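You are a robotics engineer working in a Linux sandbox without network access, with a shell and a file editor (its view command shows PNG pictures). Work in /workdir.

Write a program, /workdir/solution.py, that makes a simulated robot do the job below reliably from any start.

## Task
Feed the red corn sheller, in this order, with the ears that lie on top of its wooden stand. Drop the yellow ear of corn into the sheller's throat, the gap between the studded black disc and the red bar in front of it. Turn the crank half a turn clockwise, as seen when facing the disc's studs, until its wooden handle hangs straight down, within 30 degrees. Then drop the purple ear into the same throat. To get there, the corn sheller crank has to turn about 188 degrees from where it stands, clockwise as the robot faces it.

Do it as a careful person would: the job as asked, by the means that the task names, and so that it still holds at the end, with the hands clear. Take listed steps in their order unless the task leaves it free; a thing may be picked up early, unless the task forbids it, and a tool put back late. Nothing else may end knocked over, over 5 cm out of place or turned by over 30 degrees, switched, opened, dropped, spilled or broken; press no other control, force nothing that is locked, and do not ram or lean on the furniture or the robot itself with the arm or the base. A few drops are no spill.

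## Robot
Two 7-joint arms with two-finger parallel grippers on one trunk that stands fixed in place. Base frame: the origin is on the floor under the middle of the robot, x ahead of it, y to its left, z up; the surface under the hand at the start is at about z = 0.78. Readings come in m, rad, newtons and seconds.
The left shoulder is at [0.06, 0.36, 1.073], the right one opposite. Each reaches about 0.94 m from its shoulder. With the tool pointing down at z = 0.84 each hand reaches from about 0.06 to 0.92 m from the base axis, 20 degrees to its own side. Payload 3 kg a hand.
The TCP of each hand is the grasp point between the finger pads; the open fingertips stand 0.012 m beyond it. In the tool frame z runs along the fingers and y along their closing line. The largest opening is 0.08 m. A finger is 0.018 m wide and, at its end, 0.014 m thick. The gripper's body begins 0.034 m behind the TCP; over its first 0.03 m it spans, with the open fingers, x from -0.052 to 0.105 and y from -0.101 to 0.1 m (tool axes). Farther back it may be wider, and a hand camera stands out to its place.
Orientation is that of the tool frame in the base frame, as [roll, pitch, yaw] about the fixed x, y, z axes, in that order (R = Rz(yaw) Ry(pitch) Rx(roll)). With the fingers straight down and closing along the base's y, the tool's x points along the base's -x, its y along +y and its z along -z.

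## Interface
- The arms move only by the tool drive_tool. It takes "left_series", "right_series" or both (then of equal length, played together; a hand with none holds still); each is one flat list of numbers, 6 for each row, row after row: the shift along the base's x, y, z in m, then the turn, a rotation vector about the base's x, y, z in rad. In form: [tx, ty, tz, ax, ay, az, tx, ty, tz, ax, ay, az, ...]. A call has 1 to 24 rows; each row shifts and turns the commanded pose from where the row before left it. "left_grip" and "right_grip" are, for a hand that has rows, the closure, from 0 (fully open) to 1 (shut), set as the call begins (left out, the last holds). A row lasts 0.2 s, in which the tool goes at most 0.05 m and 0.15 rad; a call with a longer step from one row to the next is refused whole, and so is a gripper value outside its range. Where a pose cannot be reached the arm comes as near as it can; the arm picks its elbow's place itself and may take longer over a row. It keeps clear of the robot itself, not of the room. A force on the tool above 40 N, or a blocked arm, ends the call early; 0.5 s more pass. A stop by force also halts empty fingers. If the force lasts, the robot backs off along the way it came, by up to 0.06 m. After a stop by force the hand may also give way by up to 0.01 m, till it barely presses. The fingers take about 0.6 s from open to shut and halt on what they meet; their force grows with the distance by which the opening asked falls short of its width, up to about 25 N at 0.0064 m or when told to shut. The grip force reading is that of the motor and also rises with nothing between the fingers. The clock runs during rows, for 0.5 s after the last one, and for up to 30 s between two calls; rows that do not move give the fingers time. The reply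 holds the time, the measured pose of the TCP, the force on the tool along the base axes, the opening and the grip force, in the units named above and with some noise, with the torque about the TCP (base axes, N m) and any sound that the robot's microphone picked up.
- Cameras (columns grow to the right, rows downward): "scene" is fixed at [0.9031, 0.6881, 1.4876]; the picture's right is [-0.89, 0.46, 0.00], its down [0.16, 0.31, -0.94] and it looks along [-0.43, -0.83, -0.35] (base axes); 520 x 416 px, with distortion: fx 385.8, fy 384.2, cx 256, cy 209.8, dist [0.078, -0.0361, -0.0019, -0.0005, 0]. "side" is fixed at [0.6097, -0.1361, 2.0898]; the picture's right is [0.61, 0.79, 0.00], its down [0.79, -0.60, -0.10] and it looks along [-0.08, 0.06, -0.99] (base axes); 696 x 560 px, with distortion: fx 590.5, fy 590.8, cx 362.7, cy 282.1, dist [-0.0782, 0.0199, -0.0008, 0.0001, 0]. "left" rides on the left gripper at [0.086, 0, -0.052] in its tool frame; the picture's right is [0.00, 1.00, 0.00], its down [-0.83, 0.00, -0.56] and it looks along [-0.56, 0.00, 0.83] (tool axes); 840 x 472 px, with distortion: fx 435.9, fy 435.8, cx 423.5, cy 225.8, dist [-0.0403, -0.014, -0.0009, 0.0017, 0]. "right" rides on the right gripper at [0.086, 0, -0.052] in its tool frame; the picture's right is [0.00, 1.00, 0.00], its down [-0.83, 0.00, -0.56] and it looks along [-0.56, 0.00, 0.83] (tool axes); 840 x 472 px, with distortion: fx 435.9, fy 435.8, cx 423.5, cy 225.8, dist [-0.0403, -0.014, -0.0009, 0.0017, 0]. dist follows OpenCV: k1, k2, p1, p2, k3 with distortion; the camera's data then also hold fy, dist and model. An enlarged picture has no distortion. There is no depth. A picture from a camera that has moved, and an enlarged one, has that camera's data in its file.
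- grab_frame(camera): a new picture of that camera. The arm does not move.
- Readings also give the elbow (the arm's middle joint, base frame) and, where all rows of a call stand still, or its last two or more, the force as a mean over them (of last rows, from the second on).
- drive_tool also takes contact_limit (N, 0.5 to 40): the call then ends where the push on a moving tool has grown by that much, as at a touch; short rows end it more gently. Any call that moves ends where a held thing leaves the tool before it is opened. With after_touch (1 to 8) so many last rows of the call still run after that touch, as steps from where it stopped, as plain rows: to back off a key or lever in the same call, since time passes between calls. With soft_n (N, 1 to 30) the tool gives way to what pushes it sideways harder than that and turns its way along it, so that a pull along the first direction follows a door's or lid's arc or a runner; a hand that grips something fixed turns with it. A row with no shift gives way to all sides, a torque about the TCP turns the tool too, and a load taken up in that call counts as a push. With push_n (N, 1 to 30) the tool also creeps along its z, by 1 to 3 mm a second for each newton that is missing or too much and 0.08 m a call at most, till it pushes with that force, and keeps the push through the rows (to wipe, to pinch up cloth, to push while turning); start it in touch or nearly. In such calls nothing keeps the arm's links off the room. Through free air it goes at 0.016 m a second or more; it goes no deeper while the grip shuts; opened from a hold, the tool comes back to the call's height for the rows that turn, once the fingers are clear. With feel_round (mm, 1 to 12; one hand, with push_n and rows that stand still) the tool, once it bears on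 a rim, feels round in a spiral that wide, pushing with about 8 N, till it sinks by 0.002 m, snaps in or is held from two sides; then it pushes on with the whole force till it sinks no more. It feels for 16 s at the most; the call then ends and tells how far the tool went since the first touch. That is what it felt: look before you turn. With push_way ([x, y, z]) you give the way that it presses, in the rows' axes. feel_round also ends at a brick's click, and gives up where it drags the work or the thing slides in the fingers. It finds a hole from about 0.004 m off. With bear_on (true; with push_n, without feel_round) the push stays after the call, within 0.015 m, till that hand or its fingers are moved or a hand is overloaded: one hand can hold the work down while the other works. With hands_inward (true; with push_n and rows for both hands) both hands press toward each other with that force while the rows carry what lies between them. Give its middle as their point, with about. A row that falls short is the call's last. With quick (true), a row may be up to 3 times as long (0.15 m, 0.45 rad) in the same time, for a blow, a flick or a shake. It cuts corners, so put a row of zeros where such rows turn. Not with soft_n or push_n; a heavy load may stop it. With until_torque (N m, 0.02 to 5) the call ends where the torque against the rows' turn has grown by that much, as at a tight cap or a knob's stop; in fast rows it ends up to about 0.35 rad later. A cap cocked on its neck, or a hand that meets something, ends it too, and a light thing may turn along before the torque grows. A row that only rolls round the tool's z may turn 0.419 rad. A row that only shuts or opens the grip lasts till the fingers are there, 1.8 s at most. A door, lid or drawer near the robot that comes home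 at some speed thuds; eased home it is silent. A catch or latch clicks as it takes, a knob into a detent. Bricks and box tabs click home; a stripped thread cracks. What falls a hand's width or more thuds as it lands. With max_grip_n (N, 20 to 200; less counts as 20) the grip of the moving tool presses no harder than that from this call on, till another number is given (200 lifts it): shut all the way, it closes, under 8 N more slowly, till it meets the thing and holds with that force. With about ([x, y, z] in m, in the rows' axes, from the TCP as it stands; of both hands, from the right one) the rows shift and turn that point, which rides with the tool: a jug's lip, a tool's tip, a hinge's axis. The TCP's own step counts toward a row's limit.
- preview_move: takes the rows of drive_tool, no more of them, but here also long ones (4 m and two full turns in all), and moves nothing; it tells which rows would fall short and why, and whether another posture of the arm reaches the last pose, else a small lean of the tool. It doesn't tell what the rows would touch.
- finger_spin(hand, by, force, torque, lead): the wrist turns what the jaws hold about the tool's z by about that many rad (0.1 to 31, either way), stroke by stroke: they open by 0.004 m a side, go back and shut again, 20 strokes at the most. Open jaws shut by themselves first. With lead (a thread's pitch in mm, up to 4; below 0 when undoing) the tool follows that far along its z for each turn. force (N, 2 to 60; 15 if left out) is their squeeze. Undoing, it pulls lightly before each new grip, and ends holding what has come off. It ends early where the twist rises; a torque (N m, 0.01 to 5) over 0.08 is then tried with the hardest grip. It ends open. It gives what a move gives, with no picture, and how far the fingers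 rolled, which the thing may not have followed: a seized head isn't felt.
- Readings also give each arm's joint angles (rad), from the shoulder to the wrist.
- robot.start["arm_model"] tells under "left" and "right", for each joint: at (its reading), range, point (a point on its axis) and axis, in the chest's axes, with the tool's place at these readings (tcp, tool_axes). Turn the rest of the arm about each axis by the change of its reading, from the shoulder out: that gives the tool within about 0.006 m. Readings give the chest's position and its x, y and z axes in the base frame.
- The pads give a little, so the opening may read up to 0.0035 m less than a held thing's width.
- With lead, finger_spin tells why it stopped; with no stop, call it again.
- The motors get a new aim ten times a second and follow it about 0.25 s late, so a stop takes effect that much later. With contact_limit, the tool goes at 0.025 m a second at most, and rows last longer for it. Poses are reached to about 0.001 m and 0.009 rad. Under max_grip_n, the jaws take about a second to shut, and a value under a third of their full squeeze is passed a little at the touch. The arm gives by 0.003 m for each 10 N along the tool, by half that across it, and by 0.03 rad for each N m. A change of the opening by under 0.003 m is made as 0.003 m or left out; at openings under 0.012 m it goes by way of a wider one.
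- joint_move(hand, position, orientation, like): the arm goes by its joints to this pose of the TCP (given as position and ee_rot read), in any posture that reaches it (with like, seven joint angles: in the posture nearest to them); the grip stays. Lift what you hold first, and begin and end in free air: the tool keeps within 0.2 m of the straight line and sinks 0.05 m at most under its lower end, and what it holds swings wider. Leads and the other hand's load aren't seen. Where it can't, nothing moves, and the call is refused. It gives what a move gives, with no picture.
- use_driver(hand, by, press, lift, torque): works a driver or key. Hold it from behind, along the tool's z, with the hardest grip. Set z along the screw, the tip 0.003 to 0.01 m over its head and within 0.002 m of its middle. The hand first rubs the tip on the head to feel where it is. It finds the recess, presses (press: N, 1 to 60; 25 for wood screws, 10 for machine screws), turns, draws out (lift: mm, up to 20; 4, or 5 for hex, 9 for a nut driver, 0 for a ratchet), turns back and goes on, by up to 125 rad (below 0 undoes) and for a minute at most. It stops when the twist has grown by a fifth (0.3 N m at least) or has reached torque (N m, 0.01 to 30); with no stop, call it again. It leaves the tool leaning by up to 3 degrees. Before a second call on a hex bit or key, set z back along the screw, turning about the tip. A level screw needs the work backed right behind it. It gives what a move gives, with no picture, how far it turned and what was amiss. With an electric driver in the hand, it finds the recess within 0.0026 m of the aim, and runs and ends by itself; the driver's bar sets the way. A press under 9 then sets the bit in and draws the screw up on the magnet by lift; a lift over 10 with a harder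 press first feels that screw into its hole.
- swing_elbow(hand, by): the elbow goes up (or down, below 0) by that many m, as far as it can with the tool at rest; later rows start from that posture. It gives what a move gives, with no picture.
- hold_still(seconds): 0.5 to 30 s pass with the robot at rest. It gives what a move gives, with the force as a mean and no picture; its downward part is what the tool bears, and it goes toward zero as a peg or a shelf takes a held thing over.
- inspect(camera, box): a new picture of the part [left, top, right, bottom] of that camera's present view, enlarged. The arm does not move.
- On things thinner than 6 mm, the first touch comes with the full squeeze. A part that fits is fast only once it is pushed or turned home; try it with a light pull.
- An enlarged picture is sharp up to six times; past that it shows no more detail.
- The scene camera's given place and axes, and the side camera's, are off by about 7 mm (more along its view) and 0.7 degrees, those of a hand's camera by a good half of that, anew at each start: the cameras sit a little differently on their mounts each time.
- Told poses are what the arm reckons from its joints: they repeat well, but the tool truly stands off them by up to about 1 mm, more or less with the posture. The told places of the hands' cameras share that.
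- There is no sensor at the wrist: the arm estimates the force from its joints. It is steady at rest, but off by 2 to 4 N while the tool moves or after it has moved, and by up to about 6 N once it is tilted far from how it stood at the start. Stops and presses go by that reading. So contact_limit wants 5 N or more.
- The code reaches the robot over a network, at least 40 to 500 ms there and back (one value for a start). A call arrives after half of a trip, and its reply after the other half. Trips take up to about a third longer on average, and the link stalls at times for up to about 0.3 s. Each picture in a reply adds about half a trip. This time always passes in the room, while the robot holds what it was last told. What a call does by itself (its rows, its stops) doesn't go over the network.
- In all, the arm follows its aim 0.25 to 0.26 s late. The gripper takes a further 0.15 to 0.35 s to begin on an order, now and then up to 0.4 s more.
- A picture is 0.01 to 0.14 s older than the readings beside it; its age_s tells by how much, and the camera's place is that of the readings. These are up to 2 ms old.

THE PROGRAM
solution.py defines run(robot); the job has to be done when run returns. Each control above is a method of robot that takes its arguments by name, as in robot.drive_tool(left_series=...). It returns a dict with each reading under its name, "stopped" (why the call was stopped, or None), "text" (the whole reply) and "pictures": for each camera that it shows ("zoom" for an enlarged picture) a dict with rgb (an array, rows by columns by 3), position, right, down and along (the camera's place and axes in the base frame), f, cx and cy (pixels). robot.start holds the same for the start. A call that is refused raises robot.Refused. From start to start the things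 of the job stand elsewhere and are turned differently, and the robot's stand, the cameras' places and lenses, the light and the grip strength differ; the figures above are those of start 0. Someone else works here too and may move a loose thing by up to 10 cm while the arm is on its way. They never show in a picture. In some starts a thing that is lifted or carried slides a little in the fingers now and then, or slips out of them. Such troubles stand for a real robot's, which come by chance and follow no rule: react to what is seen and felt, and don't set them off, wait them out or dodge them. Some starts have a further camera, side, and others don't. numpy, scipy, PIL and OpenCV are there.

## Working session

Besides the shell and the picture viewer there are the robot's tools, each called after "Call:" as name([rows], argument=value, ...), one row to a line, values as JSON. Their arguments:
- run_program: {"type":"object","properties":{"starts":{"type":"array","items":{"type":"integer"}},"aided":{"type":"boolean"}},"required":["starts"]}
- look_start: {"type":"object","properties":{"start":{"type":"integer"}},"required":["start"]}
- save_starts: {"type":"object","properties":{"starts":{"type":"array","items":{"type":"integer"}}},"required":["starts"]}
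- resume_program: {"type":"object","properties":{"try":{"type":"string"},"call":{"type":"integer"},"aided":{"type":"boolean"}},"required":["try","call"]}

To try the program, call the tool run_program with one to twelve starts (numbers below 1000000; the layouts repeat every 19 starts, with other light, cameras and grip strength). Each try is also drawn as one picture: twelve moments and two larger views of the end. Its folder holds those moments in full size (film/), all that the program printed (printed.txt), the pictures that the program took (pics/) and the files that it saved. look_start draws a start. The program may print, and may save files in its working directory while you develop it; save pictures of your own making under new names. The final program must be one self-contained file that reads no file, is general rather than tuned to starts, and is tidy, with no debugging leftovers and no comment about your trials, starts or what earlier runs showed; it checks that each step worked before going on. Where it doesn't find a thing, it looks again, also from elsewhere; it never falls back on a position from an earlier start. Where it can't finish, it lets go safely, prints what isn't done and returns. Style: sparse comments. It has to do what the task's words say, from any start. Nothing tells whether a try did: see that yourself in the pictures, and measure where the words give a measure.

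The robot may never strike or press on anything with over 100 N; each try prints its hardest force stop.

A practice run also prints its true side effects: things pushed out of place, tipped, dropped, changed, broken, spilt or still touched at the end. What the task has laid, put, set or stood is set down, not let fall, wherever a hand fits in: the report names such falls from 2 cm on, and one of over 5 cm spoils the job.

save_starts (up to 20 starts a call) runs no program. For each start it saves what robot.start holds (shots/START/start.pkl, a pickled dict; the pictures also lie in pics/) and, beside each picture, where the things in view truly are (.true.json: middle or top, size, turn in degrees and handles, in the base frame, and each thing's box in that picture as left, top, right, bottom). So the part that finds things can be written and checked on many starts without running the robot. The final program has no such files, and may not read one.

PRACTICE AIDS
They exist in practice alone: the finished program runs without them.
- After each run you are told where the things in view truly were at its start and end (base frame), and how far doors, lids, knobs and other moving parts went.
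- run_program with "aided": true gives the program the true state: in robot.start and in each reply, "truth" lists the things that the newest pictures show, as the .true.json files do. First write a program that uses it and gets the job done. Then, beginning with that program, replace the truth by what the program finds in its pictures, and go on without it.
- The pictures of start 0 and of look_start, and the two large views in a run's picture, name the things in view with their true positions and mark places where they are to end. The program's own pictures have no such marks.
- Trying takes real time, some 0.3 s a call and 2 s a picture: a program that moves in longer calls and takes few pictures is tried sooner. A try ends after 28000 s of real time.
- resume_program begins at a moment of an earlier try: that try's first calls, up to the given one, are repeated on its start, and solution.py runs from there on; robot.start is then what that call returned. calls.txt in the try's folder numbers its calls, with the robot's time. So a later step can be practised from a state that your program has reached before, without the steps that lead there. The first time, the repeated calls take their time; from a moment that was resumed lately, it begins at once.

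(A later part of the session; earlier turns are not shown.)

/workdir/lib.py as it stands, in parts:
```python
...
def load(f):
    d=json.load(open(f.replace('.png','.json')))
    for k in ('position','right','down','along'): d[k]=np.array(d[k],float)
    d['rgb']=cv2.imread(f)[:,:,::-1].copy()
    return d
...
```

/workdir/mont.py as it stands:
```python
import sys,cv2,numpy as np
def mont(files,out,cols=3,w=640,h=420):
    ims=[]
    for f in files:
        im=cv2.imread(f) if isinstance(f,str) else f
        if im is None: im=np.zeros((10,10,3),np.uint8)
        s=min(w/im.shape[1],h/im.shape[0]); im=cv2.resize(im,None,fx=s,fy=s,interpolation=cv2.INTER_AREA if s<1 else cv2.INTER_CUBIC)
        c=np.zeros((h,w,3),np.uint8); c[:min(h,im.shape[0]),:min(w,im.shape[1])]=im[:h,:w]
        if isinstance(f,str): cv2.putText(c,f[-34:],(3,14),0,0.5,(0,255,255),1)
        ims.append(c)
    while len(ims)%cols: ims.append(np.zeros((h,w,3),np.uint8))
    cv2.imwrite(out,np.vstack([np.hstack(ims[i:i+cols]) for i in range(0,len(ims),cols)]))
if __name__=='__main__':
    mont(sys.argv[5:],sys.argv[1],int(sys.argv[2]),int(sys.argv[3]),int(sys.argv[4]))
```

```bash
cd /workdir; grep -v -E '^(left|right|chest)' runs/004_start0/printed.txt | head -60; python3 mont.py v/z.png 3 600 400 $(ls runs/004_start0/pics/*.png | grep -v -E '000_|side')
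```

```text
move left [0.35 0.4  1.35] err [-0.0007  0.0001  0.0002] 0.005 q [0.419, -0.752, -0.284, 1.97, -0.201, 1.895, 0.143] F [-0.6, -0.9, -0.4] w 0.08
move right [ 0.331 -0.137  1.2  ] err [ 0.0001 -0.0003 -0.0001] 0.003 q [0.421, -0.674, 0.197, 2.353, 0.122, 1.456, -0.386] F [-0.4, -0.3, 0.5] w 0.08
move right [ 0.331 -0.137  0.801] err [-0.0003  0.0002  0.0004] 0.002 q [0.377, 0.14, 0.253, 2.852, -0.223, 0.161, -0.096] F [-0.7, 0.9, 0.6] w 0.08
grip 1 0.0386 24.5 [-0.5, 0.2, 0.7] [-0.04, 0.28, -0.14] [0.3312, -0.1371, 0.8013] []
move right [ 0.331 -0.137  1.17 ] err [ 0.      0.0004 -0.0005] 0.002 q [0.377, -0.688, 0.239, 2.433, 0.155, 1.384, -0.41] F [-0.1, 0.3, -1.5] w 0.0386
move right [ 0.53 -0.18  1.17] err [0.0006 0.0002 0.0005] 0.004 q [0.346, -0.353, 0.051, 2.285, -0.141, 0.902, -1.101] F [-0.4, -0.2, -3.0] w 0.0386
move right [ 0.563 -0.18   1.075] err [ 0.0004 -0.0005 -0.0002] 0.003 q [0.321, -0.176, 0.04, 2.361, -0.183, 0.649, -1.075] F [-0.7, 1.5, -2.1] w 0.0386
  ear [-0.036 -0.001  0.073] 89.0 19
  crank 172.0
  ear [-0.132  0.248 -0.201] -54.0 1
  ear [ 0.154  0.28  -0.201] -90.0 1
grip 0.35 0.0488 0.1 [-13.4, 0.0, -1.8] [-0.21, 0.24, 0.03] [0.5591, -0.1801, 1.0736] []
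t: 19.1
move right [ 0.53 -0.18  1.2 ] err [ 0.0034 -0.0003  0.0015] 0.007 q [0.346, -0.356, 0.049, 2.206, -0.133, 0.983, -1.117] F [-1.1, 0.0, -0.3] w 0.0515
move right [ 0.35 -0.35  1.3 ] err [ 0.0004 -0.0006 -0.0001] 0.004 q [-0.042, -0.77, 0.044, 2.161, 0.028, 1.751, -0.01] F [0.3, -1.3, 0.2] w 0.0794
  ear [-0.021 -0.001  0.011] 89.0 14
  crank 171.8
  ear [-0.132  0.248 -0.201] -54.0 1
move right [ 0.5 -0.4  1.3] err [ 0.      0.0003 -0.0003] 0.005 q [0.311, -0.347, -0.311, 1.827, -0.108, 1.649, -1.56] F [0.8, 1.0, -0.2] w 0.0794
move right [ 0.7691 -0.2212  1.2225] err [-0.      0.      0.0005] 0.005 q [0.351, 0.351, -0.382, 1.396, 0.866, 1.22, -3.269] F [-0.9, -0.6, -0.7] w 0.0794
move right [ 0.795  -0.1591  1.1485] err [-0.0001  0.      0.0006] 0.004 q [0.391, 0.471, -0.316, 1.396, 0.906, 1.059, -3.286] F [-2.1, -0.6, 0.7] w 0.0794
grip 1 0.0268 24.9 [-1.8, -1.1, 0.5] [0.02, 0.0, -0.34] [0.7946, -0.1595, 1.1493] []
8 [-0.0006  0.0054  0.0033] [4.8, 8.5, 4.0] [0.17, 0.42, -0.1] 0.0268 [0.333, 0.457, -0.314, 1.407, 0.916, 1.107, -3.328] [185.1]
24 [-0.0004  0.0037  0.0078] [0.7, 6.3, 10.6] [0.37, 0.44, -0.12] 0.027 [0.304, 0.457, -0.358, 1.426, 0.951, 1.148, -3.398] [200.8]
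40 [-0.0007  0.0016  0.0088] [-4.2, 2.5, 12.0] [0.38, 0.45, -0.3] 0.027 [0.25, 0.468, -0.356, 1.452, 0.969, 1.162, -3.47] [217.3]
56 [-0.0007  0.0013  0.0072] [-0.6, 2.0, 9.2] [0.31, 0.5, -0.25] 0.027 [0.206, 0.492, -0.349, 1.489, 0.998, 1.148, -3.55] [233.8]
72 [-0.0005  0.0017  0.0061] [-1.8, 2.6, 8.4] [0.44, 0.44, -0.11] 0.0268 [0.173, 0.531, -0.333, 1.517, 1.025, 1.126, -3.622] [249.7]
88 [-0.0003  0.0003  0.0055] [-3.8, -0.8, 7.5] [0.21, 0.44, 0.05] 0.0266 [-0.059, 0.553, -0.04, 1.552, 0.909, 1.002, -3.637] [265.8]
104 [ 0.0001 -0.0001  0.006 ] [-1.1, 1.3, 9.2] [-0.07, 0.37, -0.07] 0.0268 [-0.232, 0.611, 0.194, 1.581, 0.81, 0.88, -3.637] [280.8]
120 [ 0.0003 -0.0024  0.0067] [-2.1, -2.5, 10.3] [0.37, 0.22, -0.03] 0.027 [-0.312, 0.679, 0.328, 1.6, 0.752, 0.777, -3.644] [295.6]
grip 0 0.08 0.0 [-1.3, -0.7, 0.6] [0.06, 0.12, 0.05] [0.7953, -0.3122, 0.9316] []
  ear [-0.019 -0.004  0.008] 89.0 3
  crank 295.6
  ear [-0.132  0.248 -0.201] -54.0 1
  ear [ 0.154  0.28  -0.201] -90.0 1
move right [ 0.7691 -0.372   0.999 ] err [-0.0006  0.0022 -0.0058] 0.008 q [-0.407, 0.524, 0.311, 1.672, 0.728, 0.908, -3.644] F [-0.1, -0.4, -0.9] w 0.08
  ear [-0.019 -0.004  0.008] 89.0 3
  crank 295.6
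  ear [-0.132  0.248 -0.201] -54.0 1
move right [ 0.7  -0.45  1.2 ] err [ 0.0003 -0.0012  0.0002] 0.003 q [-0.565, 0.215, 0.262, 1.59, 0.695, 1.339, -3.526] F [-1.1, -0.5, -0.8] w 0.08
move left [0.468 0.068 1.2  ] err [-0.0004  0.0001 -0.0002] 0.008 q [0.768, -0.188, -0.131, 1.948, -0.03, 1.386, -0.304] F [-1.5, 1.5, 0.6] w 0.08
move left [0.468 0.068 0.801] err [-0.0003  0.0004  0.0005] 0.004 q [0.749, 0.387, -0.113, 2.377, 0.106, 0.384, -0.398] F [-0.8, -0.2, -0.1] w 0.08
grip 1 0.0386 25.4 [-0.4, -0.2, -0.2] [0.01, -0.09, 0.01] [0.4674, 0.0682, 0.8013] []
move left [0.468 0.068 1.17 ] err [ 0.0007 -0.0002 -0.0001] 0.003 q [0.737, -0.187, -0.105, 2.023, -0.023, 1.309, -0.305] F [-0.7, -1.2, -1.8] w 0.0386
move left [ 0.53 -0.18  1.17] err [0.0006 0.0008 0.0009] 0.007 q [0.939, 0.382, -0.031, 1.363, -0.264, 1.199, -0.585] F [0.9, -0.1, -1.7] w 0.0386
move left [ 0.563 -0.18   1.08 ] err [-0.0005 -0.0012 -0.0006] 0.002 q [0.901, 0.48, -0.035, 1.445, -0.276, 1.014, -0.574] F [0.4, 0.3, -0.5] w 0.0386
  ear [-0.019 -0.004  0.008] 89.0 3
  crank 295.6
  ear [-0.037 -0.002  0.077] -89.0 19
  ear [ 0.154  0.28  -0.201] -90.0 1
grip 0.35 0.0498 0.1 [-8.1, 3.9, -2.5] [-0.02, 0.06, 0.03] [0.5592, -0.1812, 1.0781] []
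t: 68.0
move left [ 0.53 -0.18  1.2 ] err [ 0.0034 -0.0001  0.0013] 0.004 q [0.92, 0.398, -0.007, 1.26, -0.265, 1.283, -0.606] F [0.8, -0.5, -0.9] w 0.0517
move left [0.35 0.3  1.3 ] err [0.0004 0.001  0.0007] 0.003 q [0.588, -0.78, -0.215, 2.145, -0.154, 1.766, 0.407] F [-0.6, -1.1, -1.1] w 0.0796
  ear [-0.019 -0.004  0.008] 89.0 3
  crank 295.6
  ear [-0.045  0.006  0.036] -93.0 43
```

View /workdir/v/z.png

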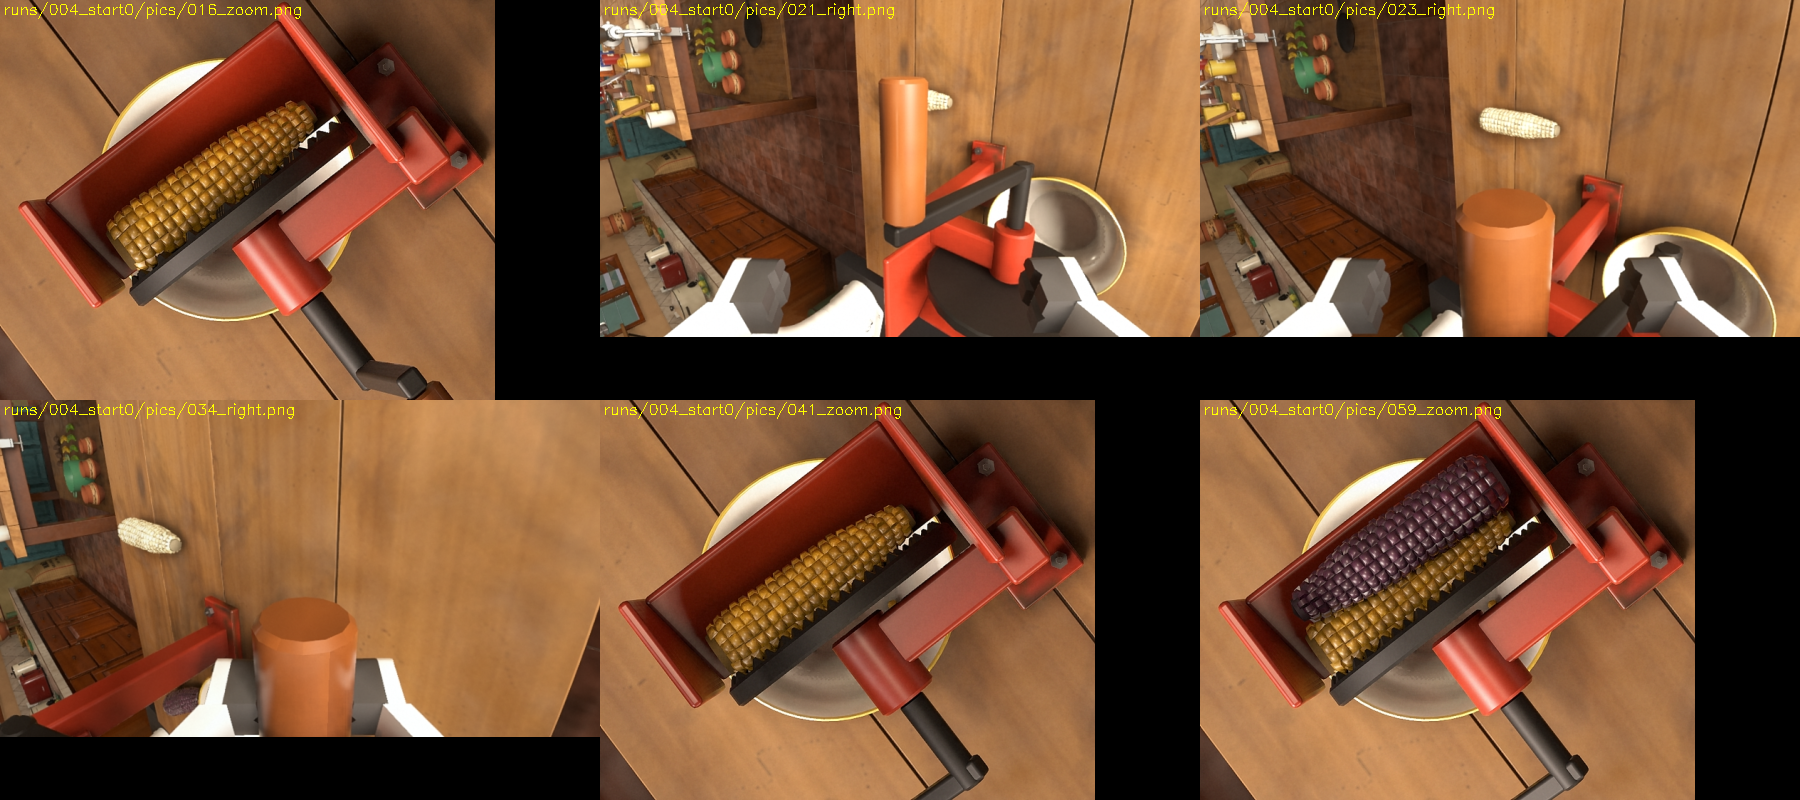

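View /workdir/runs/004_start0/film.png

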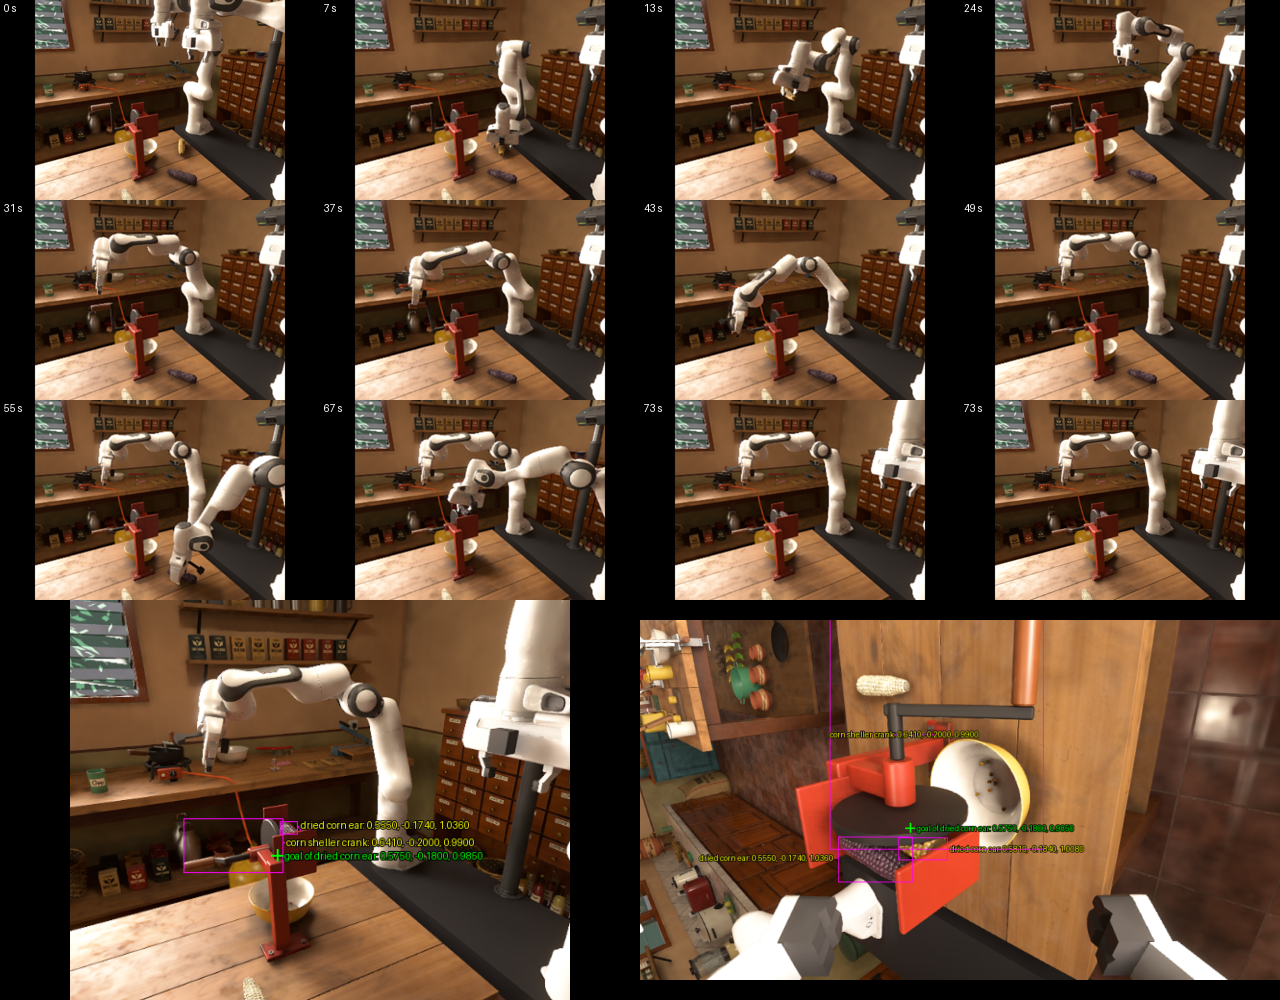

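```bash
cd /workdir; mkdir -p src; cat > src/a_geom.py <<'E'
"""Feed a hand-cranked corn sheller: yellow ear, half a turn of the crank, purple ear."""
import itertools

import cv2
import numpy as np
from scipy.optimize import least_squares
from scipy.spatial.transform import Rotation

X, Y, Z = np.eye(3)
DEG = np.pi / 180


class Trouble(Exception):
    """A step can't be finished."""


# ---------------------------------------------------------------- geometry

def unit(v):
    v = np.asarray(v, float)
    return v / (np.linalg.norm(v, axis=-1, keepdims=True) + 1e-12)


def turn(axis, angle):
    return cv2.Rodrigues(np.asarray(axis, float) * angle)[0]


def turn_between(start, end):
    return Rotation.from_matrix(end @ start.T).as_rotvec()


def wrap(angle):
    return (angle + np.pi) % (2 * np.pi) - np.pi


def frame(z, x_hint):
    z = unit(z)
    x = unit(x_hint - z * (z @ x_hint))
    return np.column_stack([x, np.cross(z, x), z])


def line(start, end, step=0.035, angle=0.12):
    """Poses after start, up to and with end."""
    shift, spin = end[0] - start[0], turn_between(start[1], end[1])
    n = int(np.ceil(max(np.linalg.norm(shift) / step, np.linalg.norm(spin) / angle, 1)))
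    return [(start[0] + shift * k / n, turn(spin, k / n) @ start[1]) for k in range(1, n + 1)]


def polyline(poses, **pace):
    return [p for a, b in zip(poses, poses[1:]) for p in line(a, b, **pace)]


class Solid:
    """A box, or a cylinder along its own x."""

    def __init__(self, name, paint, low, high, is_round=False):
        self.name, self.paint, self.is_round = name, paint, is_round
        self.centre = np.add(high, low) / 2
        self.half = np.subtract(high, low) / 2
        self.axes = np.eye(3)

    def placed(self, rotation, shift=0.0):
        out = Solid(self.name, self.paint, -self.half, self.half, self.is_round)
        out.centre, out.axes = rotation @ self.centre + shift, rotation @ self.axes
        return out

    def corners(self):
        if self.is_round:
            ring = np.arange(32) * np.pi / 16
            local = [(x, np.cos(a), np.sin(a)) for x in (-1, 1) for a in ring]
        else:
            local = list(itertools.product((-1, 1), repeat=3))
        return (np.array(local) * self.half) @ self.axes.T + self.centre

    def distance(self, points):
        local = np.abs((points - self.centre) @ self.axes)
        if self.is_round:
            over = np.column_stack([local[:, 0], np.hypot(local[:, 1], local[:, 2])]) - self.half[:2]
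        else:
            over = local - self.half
        return np.linalg.norm(np.maximum(over, 0), axis=1) + np.minimum(over.max(axis=1), 0)

    def hit(self, eye, rays):
        """How far along each ray the solid begins; inf for a miss."""
        o = (eye - self.centre) @ self.axes / self.half
        d = rays @ self.axes / self.half + 1e-12
        near, far = (-np.sign(d) - o) / d, (np.sign(d) - o) / d
        if self.is_round:
            a, b = (d[:, 1:] ** 2).sum(axis=1), d[:, 1:] @ o[1:]
            square = b * b - a * (o[1:] @ o[1:] - 1)
            root = np.sign(square) * np.sqrt(np.abs(square))
            near[:, 1:], far[:, 1:] = ((-b - root) / a)[:, None], ((-b + root) / a)[:, None]
        near, far = near.max(axis=1), far.min(axis=1)
        return np.where((near < far) & (near > 0), near, np.inf)


def rod(name, paint, x0, x1, radius, z=0.0):
    return Solid(name, paint, (x0, -radius, z - radius), (x1, radius, z + radius), True)


# ---------------------------------------------------------------- the things

# The sheller's frame: origin in the middle of the disc's studded face, x along the shaft
# toward the crank, z up. The crank's angle is 0 with the handle up and grows clockwise.
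AXLE_HEIGHT = 0.22
CRANK_RADIUS = 0.15
BODY = [
    Solid("cheek", "red", (-0.075, -0.100, -0.040), (-0.002, -0.092, 0.090)),
    Solid("cheek", "red", (-0.075, 0.092, -0.040), (0.040, 0.100, 0.090)),
    Solid("bar", "red", (-0.050, -0.092, -0.003), (0.050, 0.092, 0.003)).placed(turn(Y, 45 * DEG), (-0.042, 0, -0.002)),
    Solid("post", "red", (0.030, 0.100, -0.220), (0.060, 0.130, 0.020)),
    Solid("beam", "red", (0.030, 0.000, -0.015), (0.060, 0.100, 0.015)),
    Solid("foot", "red", (-0.010, 0.085, -0.220), (0.100, 0.145, -0.210)),
    rod("bearing", "red", 0.018, 0.078, 0.019),
    rod("disc", "black", 0.0, 0.014, 0.085),
    rod("shaft", "black", 0.078, 0.142, 0.009),
]
CRANK = [
    Solid("lever", "black", (0.130, -0.009, -0.010), (0.140, 0.009, 0.160)),
    rod("handle", "wood", 0.140, 0.230, 0.014, CRANK_RADIUS),
]
BOWL_PROFILE = ((0.0, 0.03, 0.078), (0.03, 0.055, 0.093), (0.055, 0.078, 0.101))  # from, to, radius
E
cat > src/c_kin.py <<'E'


# ---------------------------------------------------------------- the arm's reach and bulk

def hand_spheres(opening):
    """Centres and radii, in the tool frame, of spheres that fill the hand."""
    s = []
    for side, x in itertools.product((-1, 1), (-0.003, 0.003)):
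        for out, z, r in ((0.007, 0.006, 0.008), (0.007, -0.004, 0.008), (0.013, -0.014, 0.008), (0.018, -0.026, 0.009)):
            s.append((x, side * (opening / 2 + out), z, r))
    for y in np.linspace(-0.091, 0.091, 15):
        s += [(-0.009, y, -0.044, 0.012), (0.009, y, -0.044, 0.012)]
    for y in np.linspace(-0.08, 0.08, 9):
        s += [(0, y, -0.066, 0.025), (0, y, -0.095, 0.028)]
    for y, z in itertools.product((-0.011, 0.011), (-0.052, -0.072)):
        s.append((-0.041, y, z, 0.015))
    s += [(0.091, 0, -0.066, 0.022), (0.065, 0, -0.077, 0.012), (0.045, 0, -0.086, 0.012), (0.05, -0.055, -0.125, 0.03)]
    s += [(0, 0, z, 0.05) for z in (-0.13, -0.16, -0.19, -0.22, -0.255)]
    return np.array(s)


class Chain:
    """Kinematics of one arm, from the robot's own description of it."""

    LINK_RADII = np.array([0.06, 0.06, 0.06, 0.035, 0.035, 0.035, 0.05, 0.06, 0.062, 0.065, 0.065, 0.065, 0.065])

    def __init__(self, start, side):
        model = start["arm_model"][side]
        chest, axes = np.array(start["chest position"]), np.array(start["chest axes"])
        self.zero = np.array(model["at"])
        self.low, self.high = np.array(model["range"]).T
        self.points = np.array(model["point"]) @ axes + chest
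        self.axes = unit(np.array(model["axis"]) @ axes)
        self.tcp = np.array(model["tcp"]) @ axes + chest
        self.tool = (np.array(model["tool_axes"]) @ axes).T

    def forward(self, q):
        rotation, shift = np.eye(3), np.zeros(3)
        points, axes = np.empty((7, 3)), np.empty((7, 3))
        for i in range(7):
            points[i], axes[i] = rotation @ self.points[i] + shift, rotation @ self.axes[i]
            rotation = rotation @ turn(self.axes[i], q[i] - self.zero[i])
            shift = points[i] - rotation @ self.points[i]
        return rotation @ self.tcp + shift, rotation @ self.tool, points, axes

    def solve(self, pose, q):
        """Joint angles near q for the pose, or None."""
        low, high = self.low + 0.04, self.high - 0.04
        low[3] = 0.62  # keeps the elbow from stretching
        for _ in range(14):
            position, rotation, points, axes = self.forward(q)
            error = np.concatenate([pose[0] - position, 0.3 * cv2.Rodrigues(pose[1] @ rotation.T)[0].ravel()])
            if error @ error < 0.0007 ** 2:
                return q
            jac = np.vstack([np.cross(axes, position - points).T, 0.3 * axes.T])
            for _ in range(2):
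                step = jac.T @ np.linalg.solve(jac @ jac.T + 2e-4 * np.eye(6), error)
                stuck = ((q <= low) & (step < 0)) | ((q >= high) & (step > 0))
                if not stuck.any():
                    break
                jac[:, stuck] = 0
            q = np.clip(q + step * min(1, 0.4 / (np.abs(step).max() + 1e-9)), low, high)
        return None

    def follow(self, poses, q):
        out = []
        for pose in poses:
            q = self.solve(pose, q)
            if q is None:
                return None
            out.append(q)
        return out

    def link_spheres(self, q):
        _, _, points, axes = self.forward(q)
        upper, elbow, wrist, side = points[2], points[3], points[4], axes[5]
        back = axes[4] * np.sign(axes[4] @ (elbow - wrist))
        forearm = ((0, 0), (0.04, 0), (0.072, 0), (0.092, 0.06), (0.087, 0.1), (0.08, 0.14), (0.05, 0.18), (0, 0.22), (0, 0.29))
        centres = [wrist + a * side + b * back for a, b in forearm]
        centres += [elbow + 0.05 * axes[3], elbow - 0.05 * axes[3], 0.75 * upper + 0.25 * points[0], (upper + points[0]) / 2]
        return np.column_stack([centres, self.LINK_RADII])


def clearance(spheres, solids, table):
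    centres, radii = spheres[:, :3], spheres[:, 3]
    return min([(centres[:, 2] - radii).min() - table] + [(s.distance(centres) - radii).min() for s in solids])


def carried(spheres, poses):
    return np.vstack([np.column_stack([spheres[:, :3] @ r.T + p, spheres[:, 3]]) for p, r in poses])
E
cat > t1.py <<'E'
exec(open('src/a_geom.py').read()+open('src/c_kin.py').read())
import pickle,sys,time
np.set_printoptions(precision=2,suppress=True,linewidth=200)
st=pickle.load(open('shots/4/start.pkl','rb')); ch=Chain(st,'right')
def cpose(piv,th,phi,psi,xg,flip):
    th,phi,psi=np.radians([th,phi,psi])
    p=piv+[xg,-0.15*np.sin(th),0.15*np.cos(th)]
    z=np.array([np.sin(psi),np.cos(psi)*np.sin(phi),-np.cos(psi)*np.cos(phi)])
    return p,frame(z,flip*X)
up=turn(Y,-np.pi/2)
for piv in ([0.65,-0.08,1],[0.6,-0.18,1]):
  piv=np.array(piv,float)
  bowl=[rod('bowl','',a,b,r).placed(up,piv+[-0.015,-0.005,-0.22]) for a,b,r in BOWL_PROFILE]
  for flip in (1,-1):
    for th in (-8,90,150,180):
      sol=[s.placed(np.eye(3),piv) for s in BODY]+[CRANK[0].placed(turn(X,th*DEG),piv)]+bowl
      print(piv,'flip',flip,'th',th)
      for phi in (0,15,30,40,50,60):
        o=[]
        for psi in (0,8,15,22,30):
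            home=(np.array([0.45,-0.4,1.3]),frame(-Z,-X)); mid=(home[0],frame(-Z,-Y if flip>0 else -X))
            p0=ch.forward(ch.zero)[:2]
            qs=ch.follow(polyline([p0,home,mid,cpose(piv,th,phi,psi,0.2,flip)],step=0.1,angle=0.3),ch.zero)
            if qs is None: o.append(' '*33); continue
            h=carried(hand_spheres(0.045),[cpose(piv,th,phi,psi,0.2,flip)]); l=ch.link_spheres(qs[-1])
            f=lambda sp:min([(clearance(sp,[s],0),s.name) for s in sol]+[(clearance(sp,[],0.78),'table')])
            a,b=f(h),f(l)
            o.append('%4.0f %-7s%4.0f %-7s q7 %5.2f '%(a[0]*1e3,a[1],b[0]*1e3,b[1],qs[-1][6]))
        print('  %2d'%phi,'|'.join(o))
E
time python3 t1.py | head -58
```

```text
[ 0.65 -0.08  1.  ] flip 1 th -8
   0                                  |                                 |                                 |                                 |  -1 lever   106 lever   q7 -2.84 
  15                                  |                                 |                                 |   6 lever   112 lever   q7 -2.92 |  -1 lever   105 lever   q7 -2.95 
  30                                  |                                 |  14 lever   118 lever   q7 -2.97 |   7 lever   111 lever   q7 -3.06 |  -0 lever   104 lever   q7 -3.10 
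  40                                  |                                 |  14 lever   118 lever   q7 -3.09 |   7 lever   111 lever   q7 -3.16 |  -0 lever   104 lever   q7 -3.21 
  50                                  |  21 lever   124 cheek   q7 -3.07 |  14 lever   118 lever   q7 -3.19 |   6 lever   111 lever   q7 -3.25 |  -1 lever   100 cheek   q7 -3.32 
  60                                  |                                 |  14 lever    90 cheek   q7 -2.86 |   7 lever    68 cheek   q7 -2.81 |  -2 lever    43 cheek   q7 -2.72 
[ 0.65 -0.08  1.  ] flip 1 th 90
   0                                  |  24 lever    75 cheek   q7 -3.18 |  16 lever    50 cheek   q7 -3.21 |   9 lever    24 cheek   q7 -3.22 |   1 lever    -7 cheek   q7 -3.22 
  15                                  |  22 lever    93 cheek   q7 -3.31 |  14 lever    70 cheek   q7 -3.36 |   7 lever    46 cheek   q7 -3.41 |  -1 lever    20 cheek   q7 -3.47 
  30   29 lever   110 cheek   q7 -3.31 |  21 lever   116 cheek   q7 -3.42 |  14 lever    94 cheek   q7 -3.49 |   6 lever    71 cheek   q7 -3.56 |  -1 lever    44 cheek   q7 -3.61 
  40   29 lever   135 lever   q7 -3.00 |  21 lever   116 cheek   q7 -2.95 |  14 lever    93 cheek   q7 -2.94 |   7 lever    69 cheek   q7 -2.93 |  -1 lever    44 cheek   q7 -2.86 
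  50   29 lever   134 lever   q7 -3.07 |  21 lever   125 lever   q7 -3.06 |  14 lever   110 cheek   q7 -3.05 |   7 lever    87 cheek   q7 -3.02 |   0 lever    60 cheek   q7 -2.97 
  60   29 lever   135 lever   q7 -3.13 |  21 lever   125 lever   q7 -3.12 |  14 lever   118 lever   q7 -3.10 |   6 lever   104 cheek   q7 -3.06 |  -1 lever    77 cheek   q7 -2.99 
[ 0.65 -0.08  1.  ] flip 1 th 150
   0                                  |  -2 lever   -28 disc    q7 -3.06 |  -8 lever   -38 disc    q7 -3.08 | -12 lever   -50 bearing q7 -3.08 | -17 lever   -60 disc    q7 -3.04 
  15                                  |   5 lever     2 disc    q7 -3.25 |  -2 lever   -13 disc    q7 -3.31 |  -8 lever   -26 disc    q7 -3.35 | -15 lever   -50 disc    q7 -3.40 
  30   21 lever     1 cheek   q7 -3.32 |  13 lever    13 cheek   q7 -3.43 |   6 lever    18 disc    q7 -3.52 |  -1 lever    -6 disc    q7 -3.60 |  -8 lever   -30 disc    q7 -3.61 
  40   26 lever    53 cheek   q7 -2.97 |  18 lever    33 cheek   q7 -2.97 |  10 lever     9 cheek   q7 -2.93 |   3 lever   -11 cheek   q7 -2.83 |  -5 lever   -16 disc    q7 -3.59 
  50   30 lever    79 cheek   q7 -3.13 |  21 lever    54 cheek   q7 -3.11 |  14 lever    30 cheek   q7 -3.07 |   7 lever     6 cheek   q7 -3.02 |  -2 lever   -18 cheek   q7 -2.91 
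  60   21 table   106 cheek   q7 -3.21 |  20 table    78 cheek   q7 -3.20 |  16 lever    53 cheek   q7 -3.17 |   9 lever    28 cheek   q7 -3.12 |   1 lever     0 cheek   q7 -3.03 
[ 0.65 -0.08  1.  ] flip 1 th 180
   0                                  |                                 | -33 shaft   -51 beam    q7 -2.92 | -52 shaft   -64 beam    q7 -2.91 | -55 lever   -65 disc    q7 -2.84 
  15                                  |  -6 lever   -31 bearing q7 -3.09 | -15 shaft   -47 bearing q7 -3.15 | -25 lever   -64 bearing q7 -3.18 | -30 lever   -63 bearing q7 -3.17 
  30                                  |  -2 lever   -13 cheek   q7 -3.30 |  -8 lever   -26 bearing q7 -3.39 | -12 lever   -42 bearing q7 -3.46 | -17 lever   -61 bearing q7 -3.56 
  40                                  |   2 lever   -17 cheek   q7 -3.43 |  -4 lever    -6 disc    q7 -3.52 | -11 lever   -24 disc    q7 -3.61 | -17 lever   -46 disc    q7 -3.61 
  50                                  |   8 lever     4 cheek   q7 -2.97 |   1 lever   -20 disc    q7 -3.00 |  -6 lever   -47 disc    q7 -2.90 | -15 lever   -46 disc    q7 -3.59 
  60                                  |   0 table    26 disc    q7 -3.18 |  -1 table    -2 disc    q7 -3.15 |  -2 table   -30 disc    q7 -3.09 |  -8 lever   -52 disc    q7 -2.96 
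[ 0.65 -0.08  1.  ] flip -1 th -8
   0                                  |                                 |                                 |                                 |  20 lever   107 lever   q7  0.41 
  15                                  |                                 |                                 |  20 lever   112 lever   q7  0.30 |  20 lever   105 lever   q7  0.32 
  30                                  |                                 |  22 lever   118 lever   q7  0.22 |  19 lever   111 lever   q7  0.16 |  20 lever   104 lever   q7  0.15 
  40                                  |                                 |  22 lever   118 lever   q7  0.10 |  19 lever   111 lever   q7  0.05 |  20 lever   104 lever   q7  0.01 
  50                                  |  28 lever   126 lever   q7  0.09 |  23 lever   118 lever   q7 -0.02 |  20 lever   111 lever   q7 -0.07 |  20 lever    97 cheek   q7 -0.13 
  60                                  |  28 lever   125 cheek   q7 -0.04 |  23 lever   111 cheek   q7 -0.12 |  20 lever    99 cheek   q7 -0.19 |  20 lever    89 cheek   q7 -0.26 
[ 0.65 -0.08  1.  ] flip -1 th 90
   0                                  |  31 lever    71 cheek   q7  0.07 |  25 lever    44 cheek   q7  0.06 |  21 lever    17 cheek   q7  0.07 |  20 lever   -14 cheek   q7  0.09 
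  15   37 lever   102 cheek   q7 -0.00 |  29 lever    91 cheek   q7 -0.08 |  24 lever    66 cheek   q7 -0.12 |  21 lever    42 cheek   q7 -0.16 |  20 lever    15 cheek   q7 -0.22 
  30   35 lever   125 cheek   q7 -0.13 |  28 lever   114 cheek   q7 -0.23 |  23 lever    92 cheek   q7 -0.29 |  20 lever    70 cheek   q7 -0.36 |  20 lever    44 cheek   q7 -0.46 
  40   35 lever   134 cheek   q7 -0.21 |  27 lever   127 lever   q7 -0.31 |  22 lever   110 cheek   q7 -0.39 |  19 lever    87 cheek   q7 -0.47 |  20 lever    61 cheek   q7 -0.57 
  50   35 lever   135 lever   q7 -0.27 |  27 lever   127 lever   q7 -0.38 |  22 lever   121 lever   q7 -0.46 |  19 lever   103 cheek   q7 -0.54 |  20 lever    78 cheek   q7 -0.65 
  60   35 lever   136 lever   q7 -0.32 |  27 lever   128 lever   q7 -0.43 |  22 lever   121 lever   q7 -0.51 |  20 lever   115 lever   q7 -0.59 |  20 lever    96 cheek   q7 -0.68 
[ 0.65 -0.08  1.  ] flip -1 th 150
   0                                  |  12 lever   -34 disc    q7  0.18 |   7 lever   -30 disc    q7  0.19 |  -4 lever   -46 disc    q7  0.21 | -15 lever   -66 disc    q7  0.26 
  15   21 lever    -7 cheek   q7  0.06 |  19 lever     1 disc    q7 -0.02 |   7 lever   -14 disc    q7 -0.06 |  -4 lever   -30 disc    q7 -0.10 | -15 lever   -47 disc    q7 -0.16 
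  30   31 lever    15 cheek   q7 -0.13 |  25 lever    20 cheek   q7 -0.23 |  18 lever    15 disc    q7 -0.31 |   9 lever    -7 disc    q7 -0.40 |  -2 lever   -32 disc    q7 -0.55 
  40   35 lever    29 cheek   q7 -0.24 |  28 lever    31 cheek   q7 -0.36 |  23 lever    27 cheek   q7 -0.45 |  16 lever    10 cheek   q7 -0.56 |   7 lever   -13 cheek   q7 -0.71 
  50   37 table    44 cheek   q7 -0.32 |  30 lever    43 cheek   q7 -0.45 |  24 lever    43 cheek   q7 -0.55 |  21 lever    30 cheek   q7 -0.66 |  13 bowl      6 cheek   q7 -0.80 
  60   21 table    61 cheek   q7 -0.39 |  20 table    55 cheek   q7 -0.52 |  19 table    49 cheek   q7 -0.62 |  18 table    44 cheek   q7 -0.72 |  13 bowl     26 cheek   q7 -0.84 
[ 0.65 -0.08  1.  ] flip -1 th 180
   0                                  |                                 | -33 shaft   -53 beam    q7  0.33 | -52 shaft   -71 bearing q7  0.36 | -55 lever   -61 disc    q7  0.44 
  15                                  |  -2 lever   -31 bearing q7  0.13 | -15 shaft   -47 bearing q7  0.09 | -25 lever   -65 bearing q7  0.08 | -30 lever   -60 bearing q7  0.07 
  30                                  |  12 lever   -13 bearing q7 -0.10 |   7 bowl    -27 bearing q7 -0.18 |  -6 bowl    -42 bearing q7 -0.25 | -19 bowl    -62 bearing q7 -0.37 
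  40                                  |  15 bowl    -10 cheek   q7 -0.25 |   3 bowl     -8 bearing q7 -0.34 |  -8 bowl    -25 disc    q7 -0.45 | -20 bowl    -40 disc    q7 -0.60 
  50                                  |  11 bowl    -11 cheek   q7 -0.37 |  -0 bowl     -5 cheek   q7 -0.48 | -11 bowl    -18 disc    q7 -0.59 | -20 bowl    -33 disc    q7 -0.75 
  60                                  |   0 table    -3 cheek   q7 -0.46 |  -4 bowl     -4 cheek   q7 -0.57 | -13 bowl     -4 disc    q7 -0.68 | -20 bowl    -26 disc    q7 -0.82 
[ 0.6  -0.18  1.  ] flip 1 th -8
   0                                  |  22 lever   127 lever   q7 -3.04 |  15 lever   120 lever   q7 -3.06 |   7 lever   113 lever   q7 -3.04 |  -1 lever   106 lever   q7 -3.01 Exception ignored on flushing sys.stdout:
BrokenPipeError: [Errno 32] Broken pipe

real	0m3.646s
user	0m3.690s
sys	0m0.060s
```

```bash
cd /workdir; cat > t2.py <<'E'
exec(open('src/a_geom.py').read()+open('src/c_kin.py').read())
import pickle,sys,time,re
np.set_printoptions(precision=2,suppress=True,linewidth=200)
st=pickle.load(open('shots/0/start.pkl','rb'))
for side in ('right','left'):
  ch=Chain(st,side); Q=[ch.zero]
  for l in open('runs/004_start0/printed.txt'):
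    m=re.search(r'q (\[.*?\])',l) if l.startswith('move '+side) else (re.search(r'0\.02\d+ (\[.*?\])',l) if l[0].isdigit() and side=='right' else None)
    if m: Q.append(np.array(eval(m.group(1))))
  for a,b in zip(Q,Q[1:]):
    qs=ch.follow(line(ch.forward(a)[:2],ch.forward(b)[:2]),a)
    print(b,None if qs is None else (qs[-1]-b, np.linalg.norm(ch.forward(b)[2][3]-ch.forward(qs[-1])[2][3]).round(3)))
ch=Chain(st,'right')
def cpose(piv,th,phi,psi,xg,flip):
    th,phi,psi=np.radians([th,phi,psi])
    p=piv+[xg,-0.15*np.sin(th),0.15*np.cos(th)]
    z=np.array([np.sin(psi),np.cos(psi)*np.sin(phi),-np.cos(psi)*np.cos(phi)])
    return p,frame(z,flip*X)
up=turn(Y,-np.pi/2)
for piv in ([0.65,-0.08,1],[0.65,-0.18,1],[0.6,-0.08,1]):
  piv=np.array(piv,float)
  bowl=[rod('bowl','',a,b,r).placed(up,piv+[-0.015,-0.005,-0.22]) for a,b,r in BOWL_PROFILE]
  for flip in (1,-1):
    for th in (170,180):
      sol=[s.placed(np.eye(3),piv) for s in BODY]+[CRANK[0].placed(turn(X,th*DEG),piv)]+bowl
      res=[]
      for phi,psi,xg,sw in itertools.product((35,40,45,50,54),(0,4,8,12,16),(0.195,0.205,0.213),(-0.3,0,0.3,0.6,0.9)):
        P=cpose(piv,th,phi,psi,xg,flip)
        q=ch.solve(P,np.array([0.1-sw*0.7,0.9,sw,1.1,0.6,0.7,-3.0 if flip>0 else 0]))
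        if q is None: continue
        a=clearance(carried(hand_spheres(0.045),[P]),sol,0.78); b=clearance(ch.link_spheres(q),sol,0.78)
        res.append((round(min(a,b-0.005),3),round(a,3),round(b,3),phi,psi,xg,sw,str(q)))
      res.sort(reverse=True); print(piv,flip,th)
      for r in res[:2]: print('    ',*r)
E
time python3 t2.py
```

```text
[ 0.42 -0.67  0.2   2.35  0.12  1.46 -0.39] (array([-0., -0.,  0., -0.,  0.,  0., -0.]), np.float64(0.001))
[ 0.38  0.14  0.25  2.85 -0.22  0.16 -0.1 ] (array([-0.02, -0.  ,  0.02,  0.  , -0.01,  0.  ,  0.  ]), np.float64(0.001))
[ 0.38 -0.69  0.24  2.43  0.15  1.38 -0.41] (array([-0.05, -0.01,  0.04, -0.  ,  0.03,  0.01, -0.03]), np.float64(0.011))
[ 0.35 -0.35  0.05  2.29 -0.14  0.9  -1.1 ] (array([-0., -0.,  0.,  0.,  0., -0., -0.]), np.float64(0.0))
[ 0.32 -0.18  0.04  2.36 -0.18  0.65 -1.07] (array([-0., -0.,  0.,  0.,  0., -0., -0.]), np.float64(0.0))
[ 0.35 -0.36  0.05  2.21 -0.13  0.98 -1.12] (array([-0., -0.,  0.,  0.,  0., -0., -0.]), np.float64(0.0))
[-0.04 -0.77  0.04  2.16  0.03  1.75 -0.01] (array([-0., -0.,  0.,  0.,  0.,  0., -0.]), np.float64(0.0))
[ 0.31 -0.35 -0.31  1.83 -0.11  1.65 -1.56] (array([ 0.01, -0.  , -0.  ,  0.  , -0.  , -0.  ,  0.  ]), np.float64(0.001))
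[ 0.35  0.35 -0.38  1.4   0.87  1.22 -3.27] (array([ 0.03,  0.01, -0.04, -0.  ,  0.02,  0.01, -0.01]), np.float64(0.003))
[ 0.39  0.47 -0.32  1.4   0.91  1.06 -3.29] (array([ 0.01,  0.  , -0.02, -0.  ,  0.01,  0.  , -0.  ]), np.float64(0.002))
[ 0.33  0.46 -0.31  1.41  0.92  1.11 -3.33] (array([ 0.01,  0.  , -0.01,  0.  ,  0.01,  0.  , -0.  ]), np.float64(0.001))
[ 0.3   0.46 -0.36  1.43  0.95  1.15 -3.4 ] (array([-0.02, -0.01,  0.03,  0.  , -0.01, -0.01,  0.  ]), np.float64(0.003))
[ 0.25  0.47 -0.36  1.45  0.97  1.16 -3.47] (array([ 0.01,  0.  , -0.01,  0.  ,  0.  ,  0.  , -0.  ]), np.float64(0.001))
[ 0.21  0.49 -0.35  1.49  1.    1.15 -3.55] (array([ 0.01, -0.  , -0.01,  0.  ,  0.  ,  0.  , -0.  ]), np.float64(0.001))
[ 0.17  0.53 -0.33  1.52  1.02  1.13 -3.62] (array([-0.06, -0.01,  0.08,  0.  , -0.04, -0.02,  0.01]), np.float64(0.008))
[-0.06  0.55 -0.04  1.55  0.91  1.   -3.64] (array([-0.1 ,  0.  ,  0.13,  0.01, -0.07, -0.04,  0.03]), np.float64(0.014))
[-0.23  0.61  0.19  1.58  0.81  0.88 -3.64] (array([-0.08,  0.01,  0.1 ,  0.01, -0.07, -0.03,  0.03]), np.float64(0.012))
[-0.31  0.68  0.33  1.6   0.75  0.78 -3.64] (array([-0.07,  0.02,  0.09,  0.01, -0.08, -0.03,  0.04]), np.float64(0.013))
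[-0.41  0.52  0.31  1.67  0.73  0.91 -3.64] (array([-0.1 ,  0.02,  0.12,  0.01, -0.07, -0.03,  0.04]), np.float64(0.014))
[-0.56  0.21  0.26  1.59  0.69  1.34 -3.53] (array([-0.08,  0.  ,  0.09,  0.  , -0.02, -0.01,  0.01]), np.float64(0.004))
[ 0.42 -0.75 -0.28  1.97 -0.2   1.9   0.14] (array([-0.01,  0.  ,  0.  ,  0.  ,  0.  , -0.  , -0.  ]), np.float64(0.002))
[ 0.77 -0.19 -0.13  1.95 -0.03  1.39 -0.3 ] (array([ 0.03, -0.  , -0.03,  0.  , -0.01,  0.  ,  0.  ]), np.float64(0.002))
[ 0.75  0.39 -0.11  2.38  0.11  0.38 -0.4 ] (array([-0.01, -0.  ,  0.01,  0.  , -0.01, -0.  ,  0.  ]), np.float64(0.001))
[ 0.74 -0.19 -0.1   2.02 -0.02  1.31 -0.3 ] (array([ 0.06, -0.  , -0.05, -0.  , -0.01,  0.  ,  0.01]), np.float64(0.003))
[ 0.94  0.38 -0.03  1.36 -0.26  1.2  -0.58] (array([-0.05,  0.  ,  0.06, -0.  , -0.03,  0.  ,  0.01]), np.float64(0.004))
[ 0.9   0.48 -0.04  1.45 -0.28  1.01 -0.57] (array([ 0.01,  0.  , -0.01,  0.  ,  0.01, -0.  , -0.  ]), np.float64(0.001))
[ 0.92  0.4  -0.01  1.26 -0.27  1.28 -0.61] (array([ 0.01, -0.  , -0.01,  0.  ,  0.01, -0.  , -0.  ]), np.float64(0.001))
[ 0.59 -0.78 -0.21  2.15 -0.15  1.77  0.41] (array([-0.01,  0.  ,  0.  ,  0.  ,  0.  , -0.  , -0.  ]), np.float64(0.001))
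[ 0.65 -0.08  1.  ] 1 170
     0.019 0.019 0.031 50 0 0.195 0.9 [-0.13  1.33  0.67  0.81  0.26  1.03 -3.23]
     0.019 0.019 0.029 50 0 0.195 0.6 [-0.08  1.31  0.56  0.8   0.38  1.05 -3.27]
[ 0.65 -0.08  1.  ] 1 180
     0.01 0.01 0.022 54 0 0.195 0.9 [-0.09  1.4   0.7   0.72  0.3   1.04 -3.25]
     0.01 0.01 0.02 54 0 0.195 0.6 [-0.05  1.37  0.6   0.72  0.41  1.05 -3.28]
[ 0.65 -0.08  1.  ] -1 170
     0.019 0.019 0.031 50 0 0.195 0.9 [-0.12  1.33  0.65  0.8   0.28  1.04 -0.1 ]
     0.019 0.019 0.029 50 0 0.195 0.6 [-0.08  1.3   0.55  0.8   0.4   1.05 -0.13]
[ 0.65 -0.08  1.  ] -1 180
     0.01 0.01 0.022 54 0 0.195 0.9 [-0.08  1.39  0.68  0.72  0.32  1.04 -0.11]
     0.01 0.01 0.02 54 0 0.195 0.6 [-0.04  1.37  0.58  0.72  0.43  1.06 -0.14]
[ 0.65 -0.18  1.  ] 1 170
     0.019 0.019 0.025 50 0 0.195 0.9 [-0.3   1.29  0.68  0.9   0.25  1.1  -3.32]
     0.019 0.019 0.025 50 0 0.195 0.6 [-0.24  1.25  0.56  0.9   0.38  1.11 -3.36]
[ 0.65 -0.18  1.  ] 1 180
     0.01 0.01 0.018 54 0 0.195 0.9 [-0.28  1.33  0.71  0.88  0.29  1.09 -3.34]
     0.01 0.01 0.015 54 4 0.205 0.9 [-0.28  1.31  0.71  0.92  0.31  0.99 -3.35]
[ 0.65 -0.18  1.  ] -1 170
     0.019 0.019 0.025 50 0 0.195 0.9 [-0.29  1.28  0.66  0.9   0.27  1.1  -0.18]
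     0.019 0.019 0.025 50 0 0.195 0.6 [-0.23  1.25  0.54  0.9   0.4   1.12 -0.23]
[ 0.65 -0.18  1.  ] -1 180
     0.01 0.01 0.017 54 0 0.195 0.9 [-0.27  1.32  0.69  0.88  0.31  1.09 -0.2 ]
     0.01 0.01 0.016 54 4 0.195 0.6 [-0.25  1.22  0.59  1.02  0.48  0.97 -0.29]
[ 0.6  -0.08  1.  ] 1 170
     0.027 0.027 0.045 45 0 0.213 0.6 [-0.14  1.12  0.55  1.15  0.38  0.89 -3.28]
     0.027 0.027 0.044 45 0 0.213 0.9 [-0.2   1.16  0.66  1.15  0.25  0.87 -3.22]
[ 0.6  -0.08  1.  ] 1 180
     0.023 0.023 0.029 45 0 0.213 0.9 [-0.15  1.18  0.65  1.11  0.25  0.86 -3.2 ]
     0.023 0.023 0.028 45 0 0.213 0.6 [-0.09  1.14  0.54  1.1   0.38  0.88 -3.25]
[ 0.6  -0.08  1.  ] -1 170
     0.027 0.027 0.045 45 0 0.195 0 [ 0.03  0.99  0.25  1.25  0.74  0.92 -0.3 ]
     0.027 0.027 0.042 45 0 0.195 0.3 [-0.07  1.01  0.41  1.26  0.58  0.87 -0.24]
[ 0.6  -0.08  1.  ] -1 180
     0.024 0.024 0.03 45 0 0.195 0.3 [-0.03  1.04  0.41  1.23  0.58  0.86 -0.21]
     0.024 0.024 0.029 45 0 0.195 0 [ 0.07  1.01  0.25  1.22  0.73  0.9  -0.27]
real	0m6.664s
user	0m6.782s
sys	0m0.044s
```

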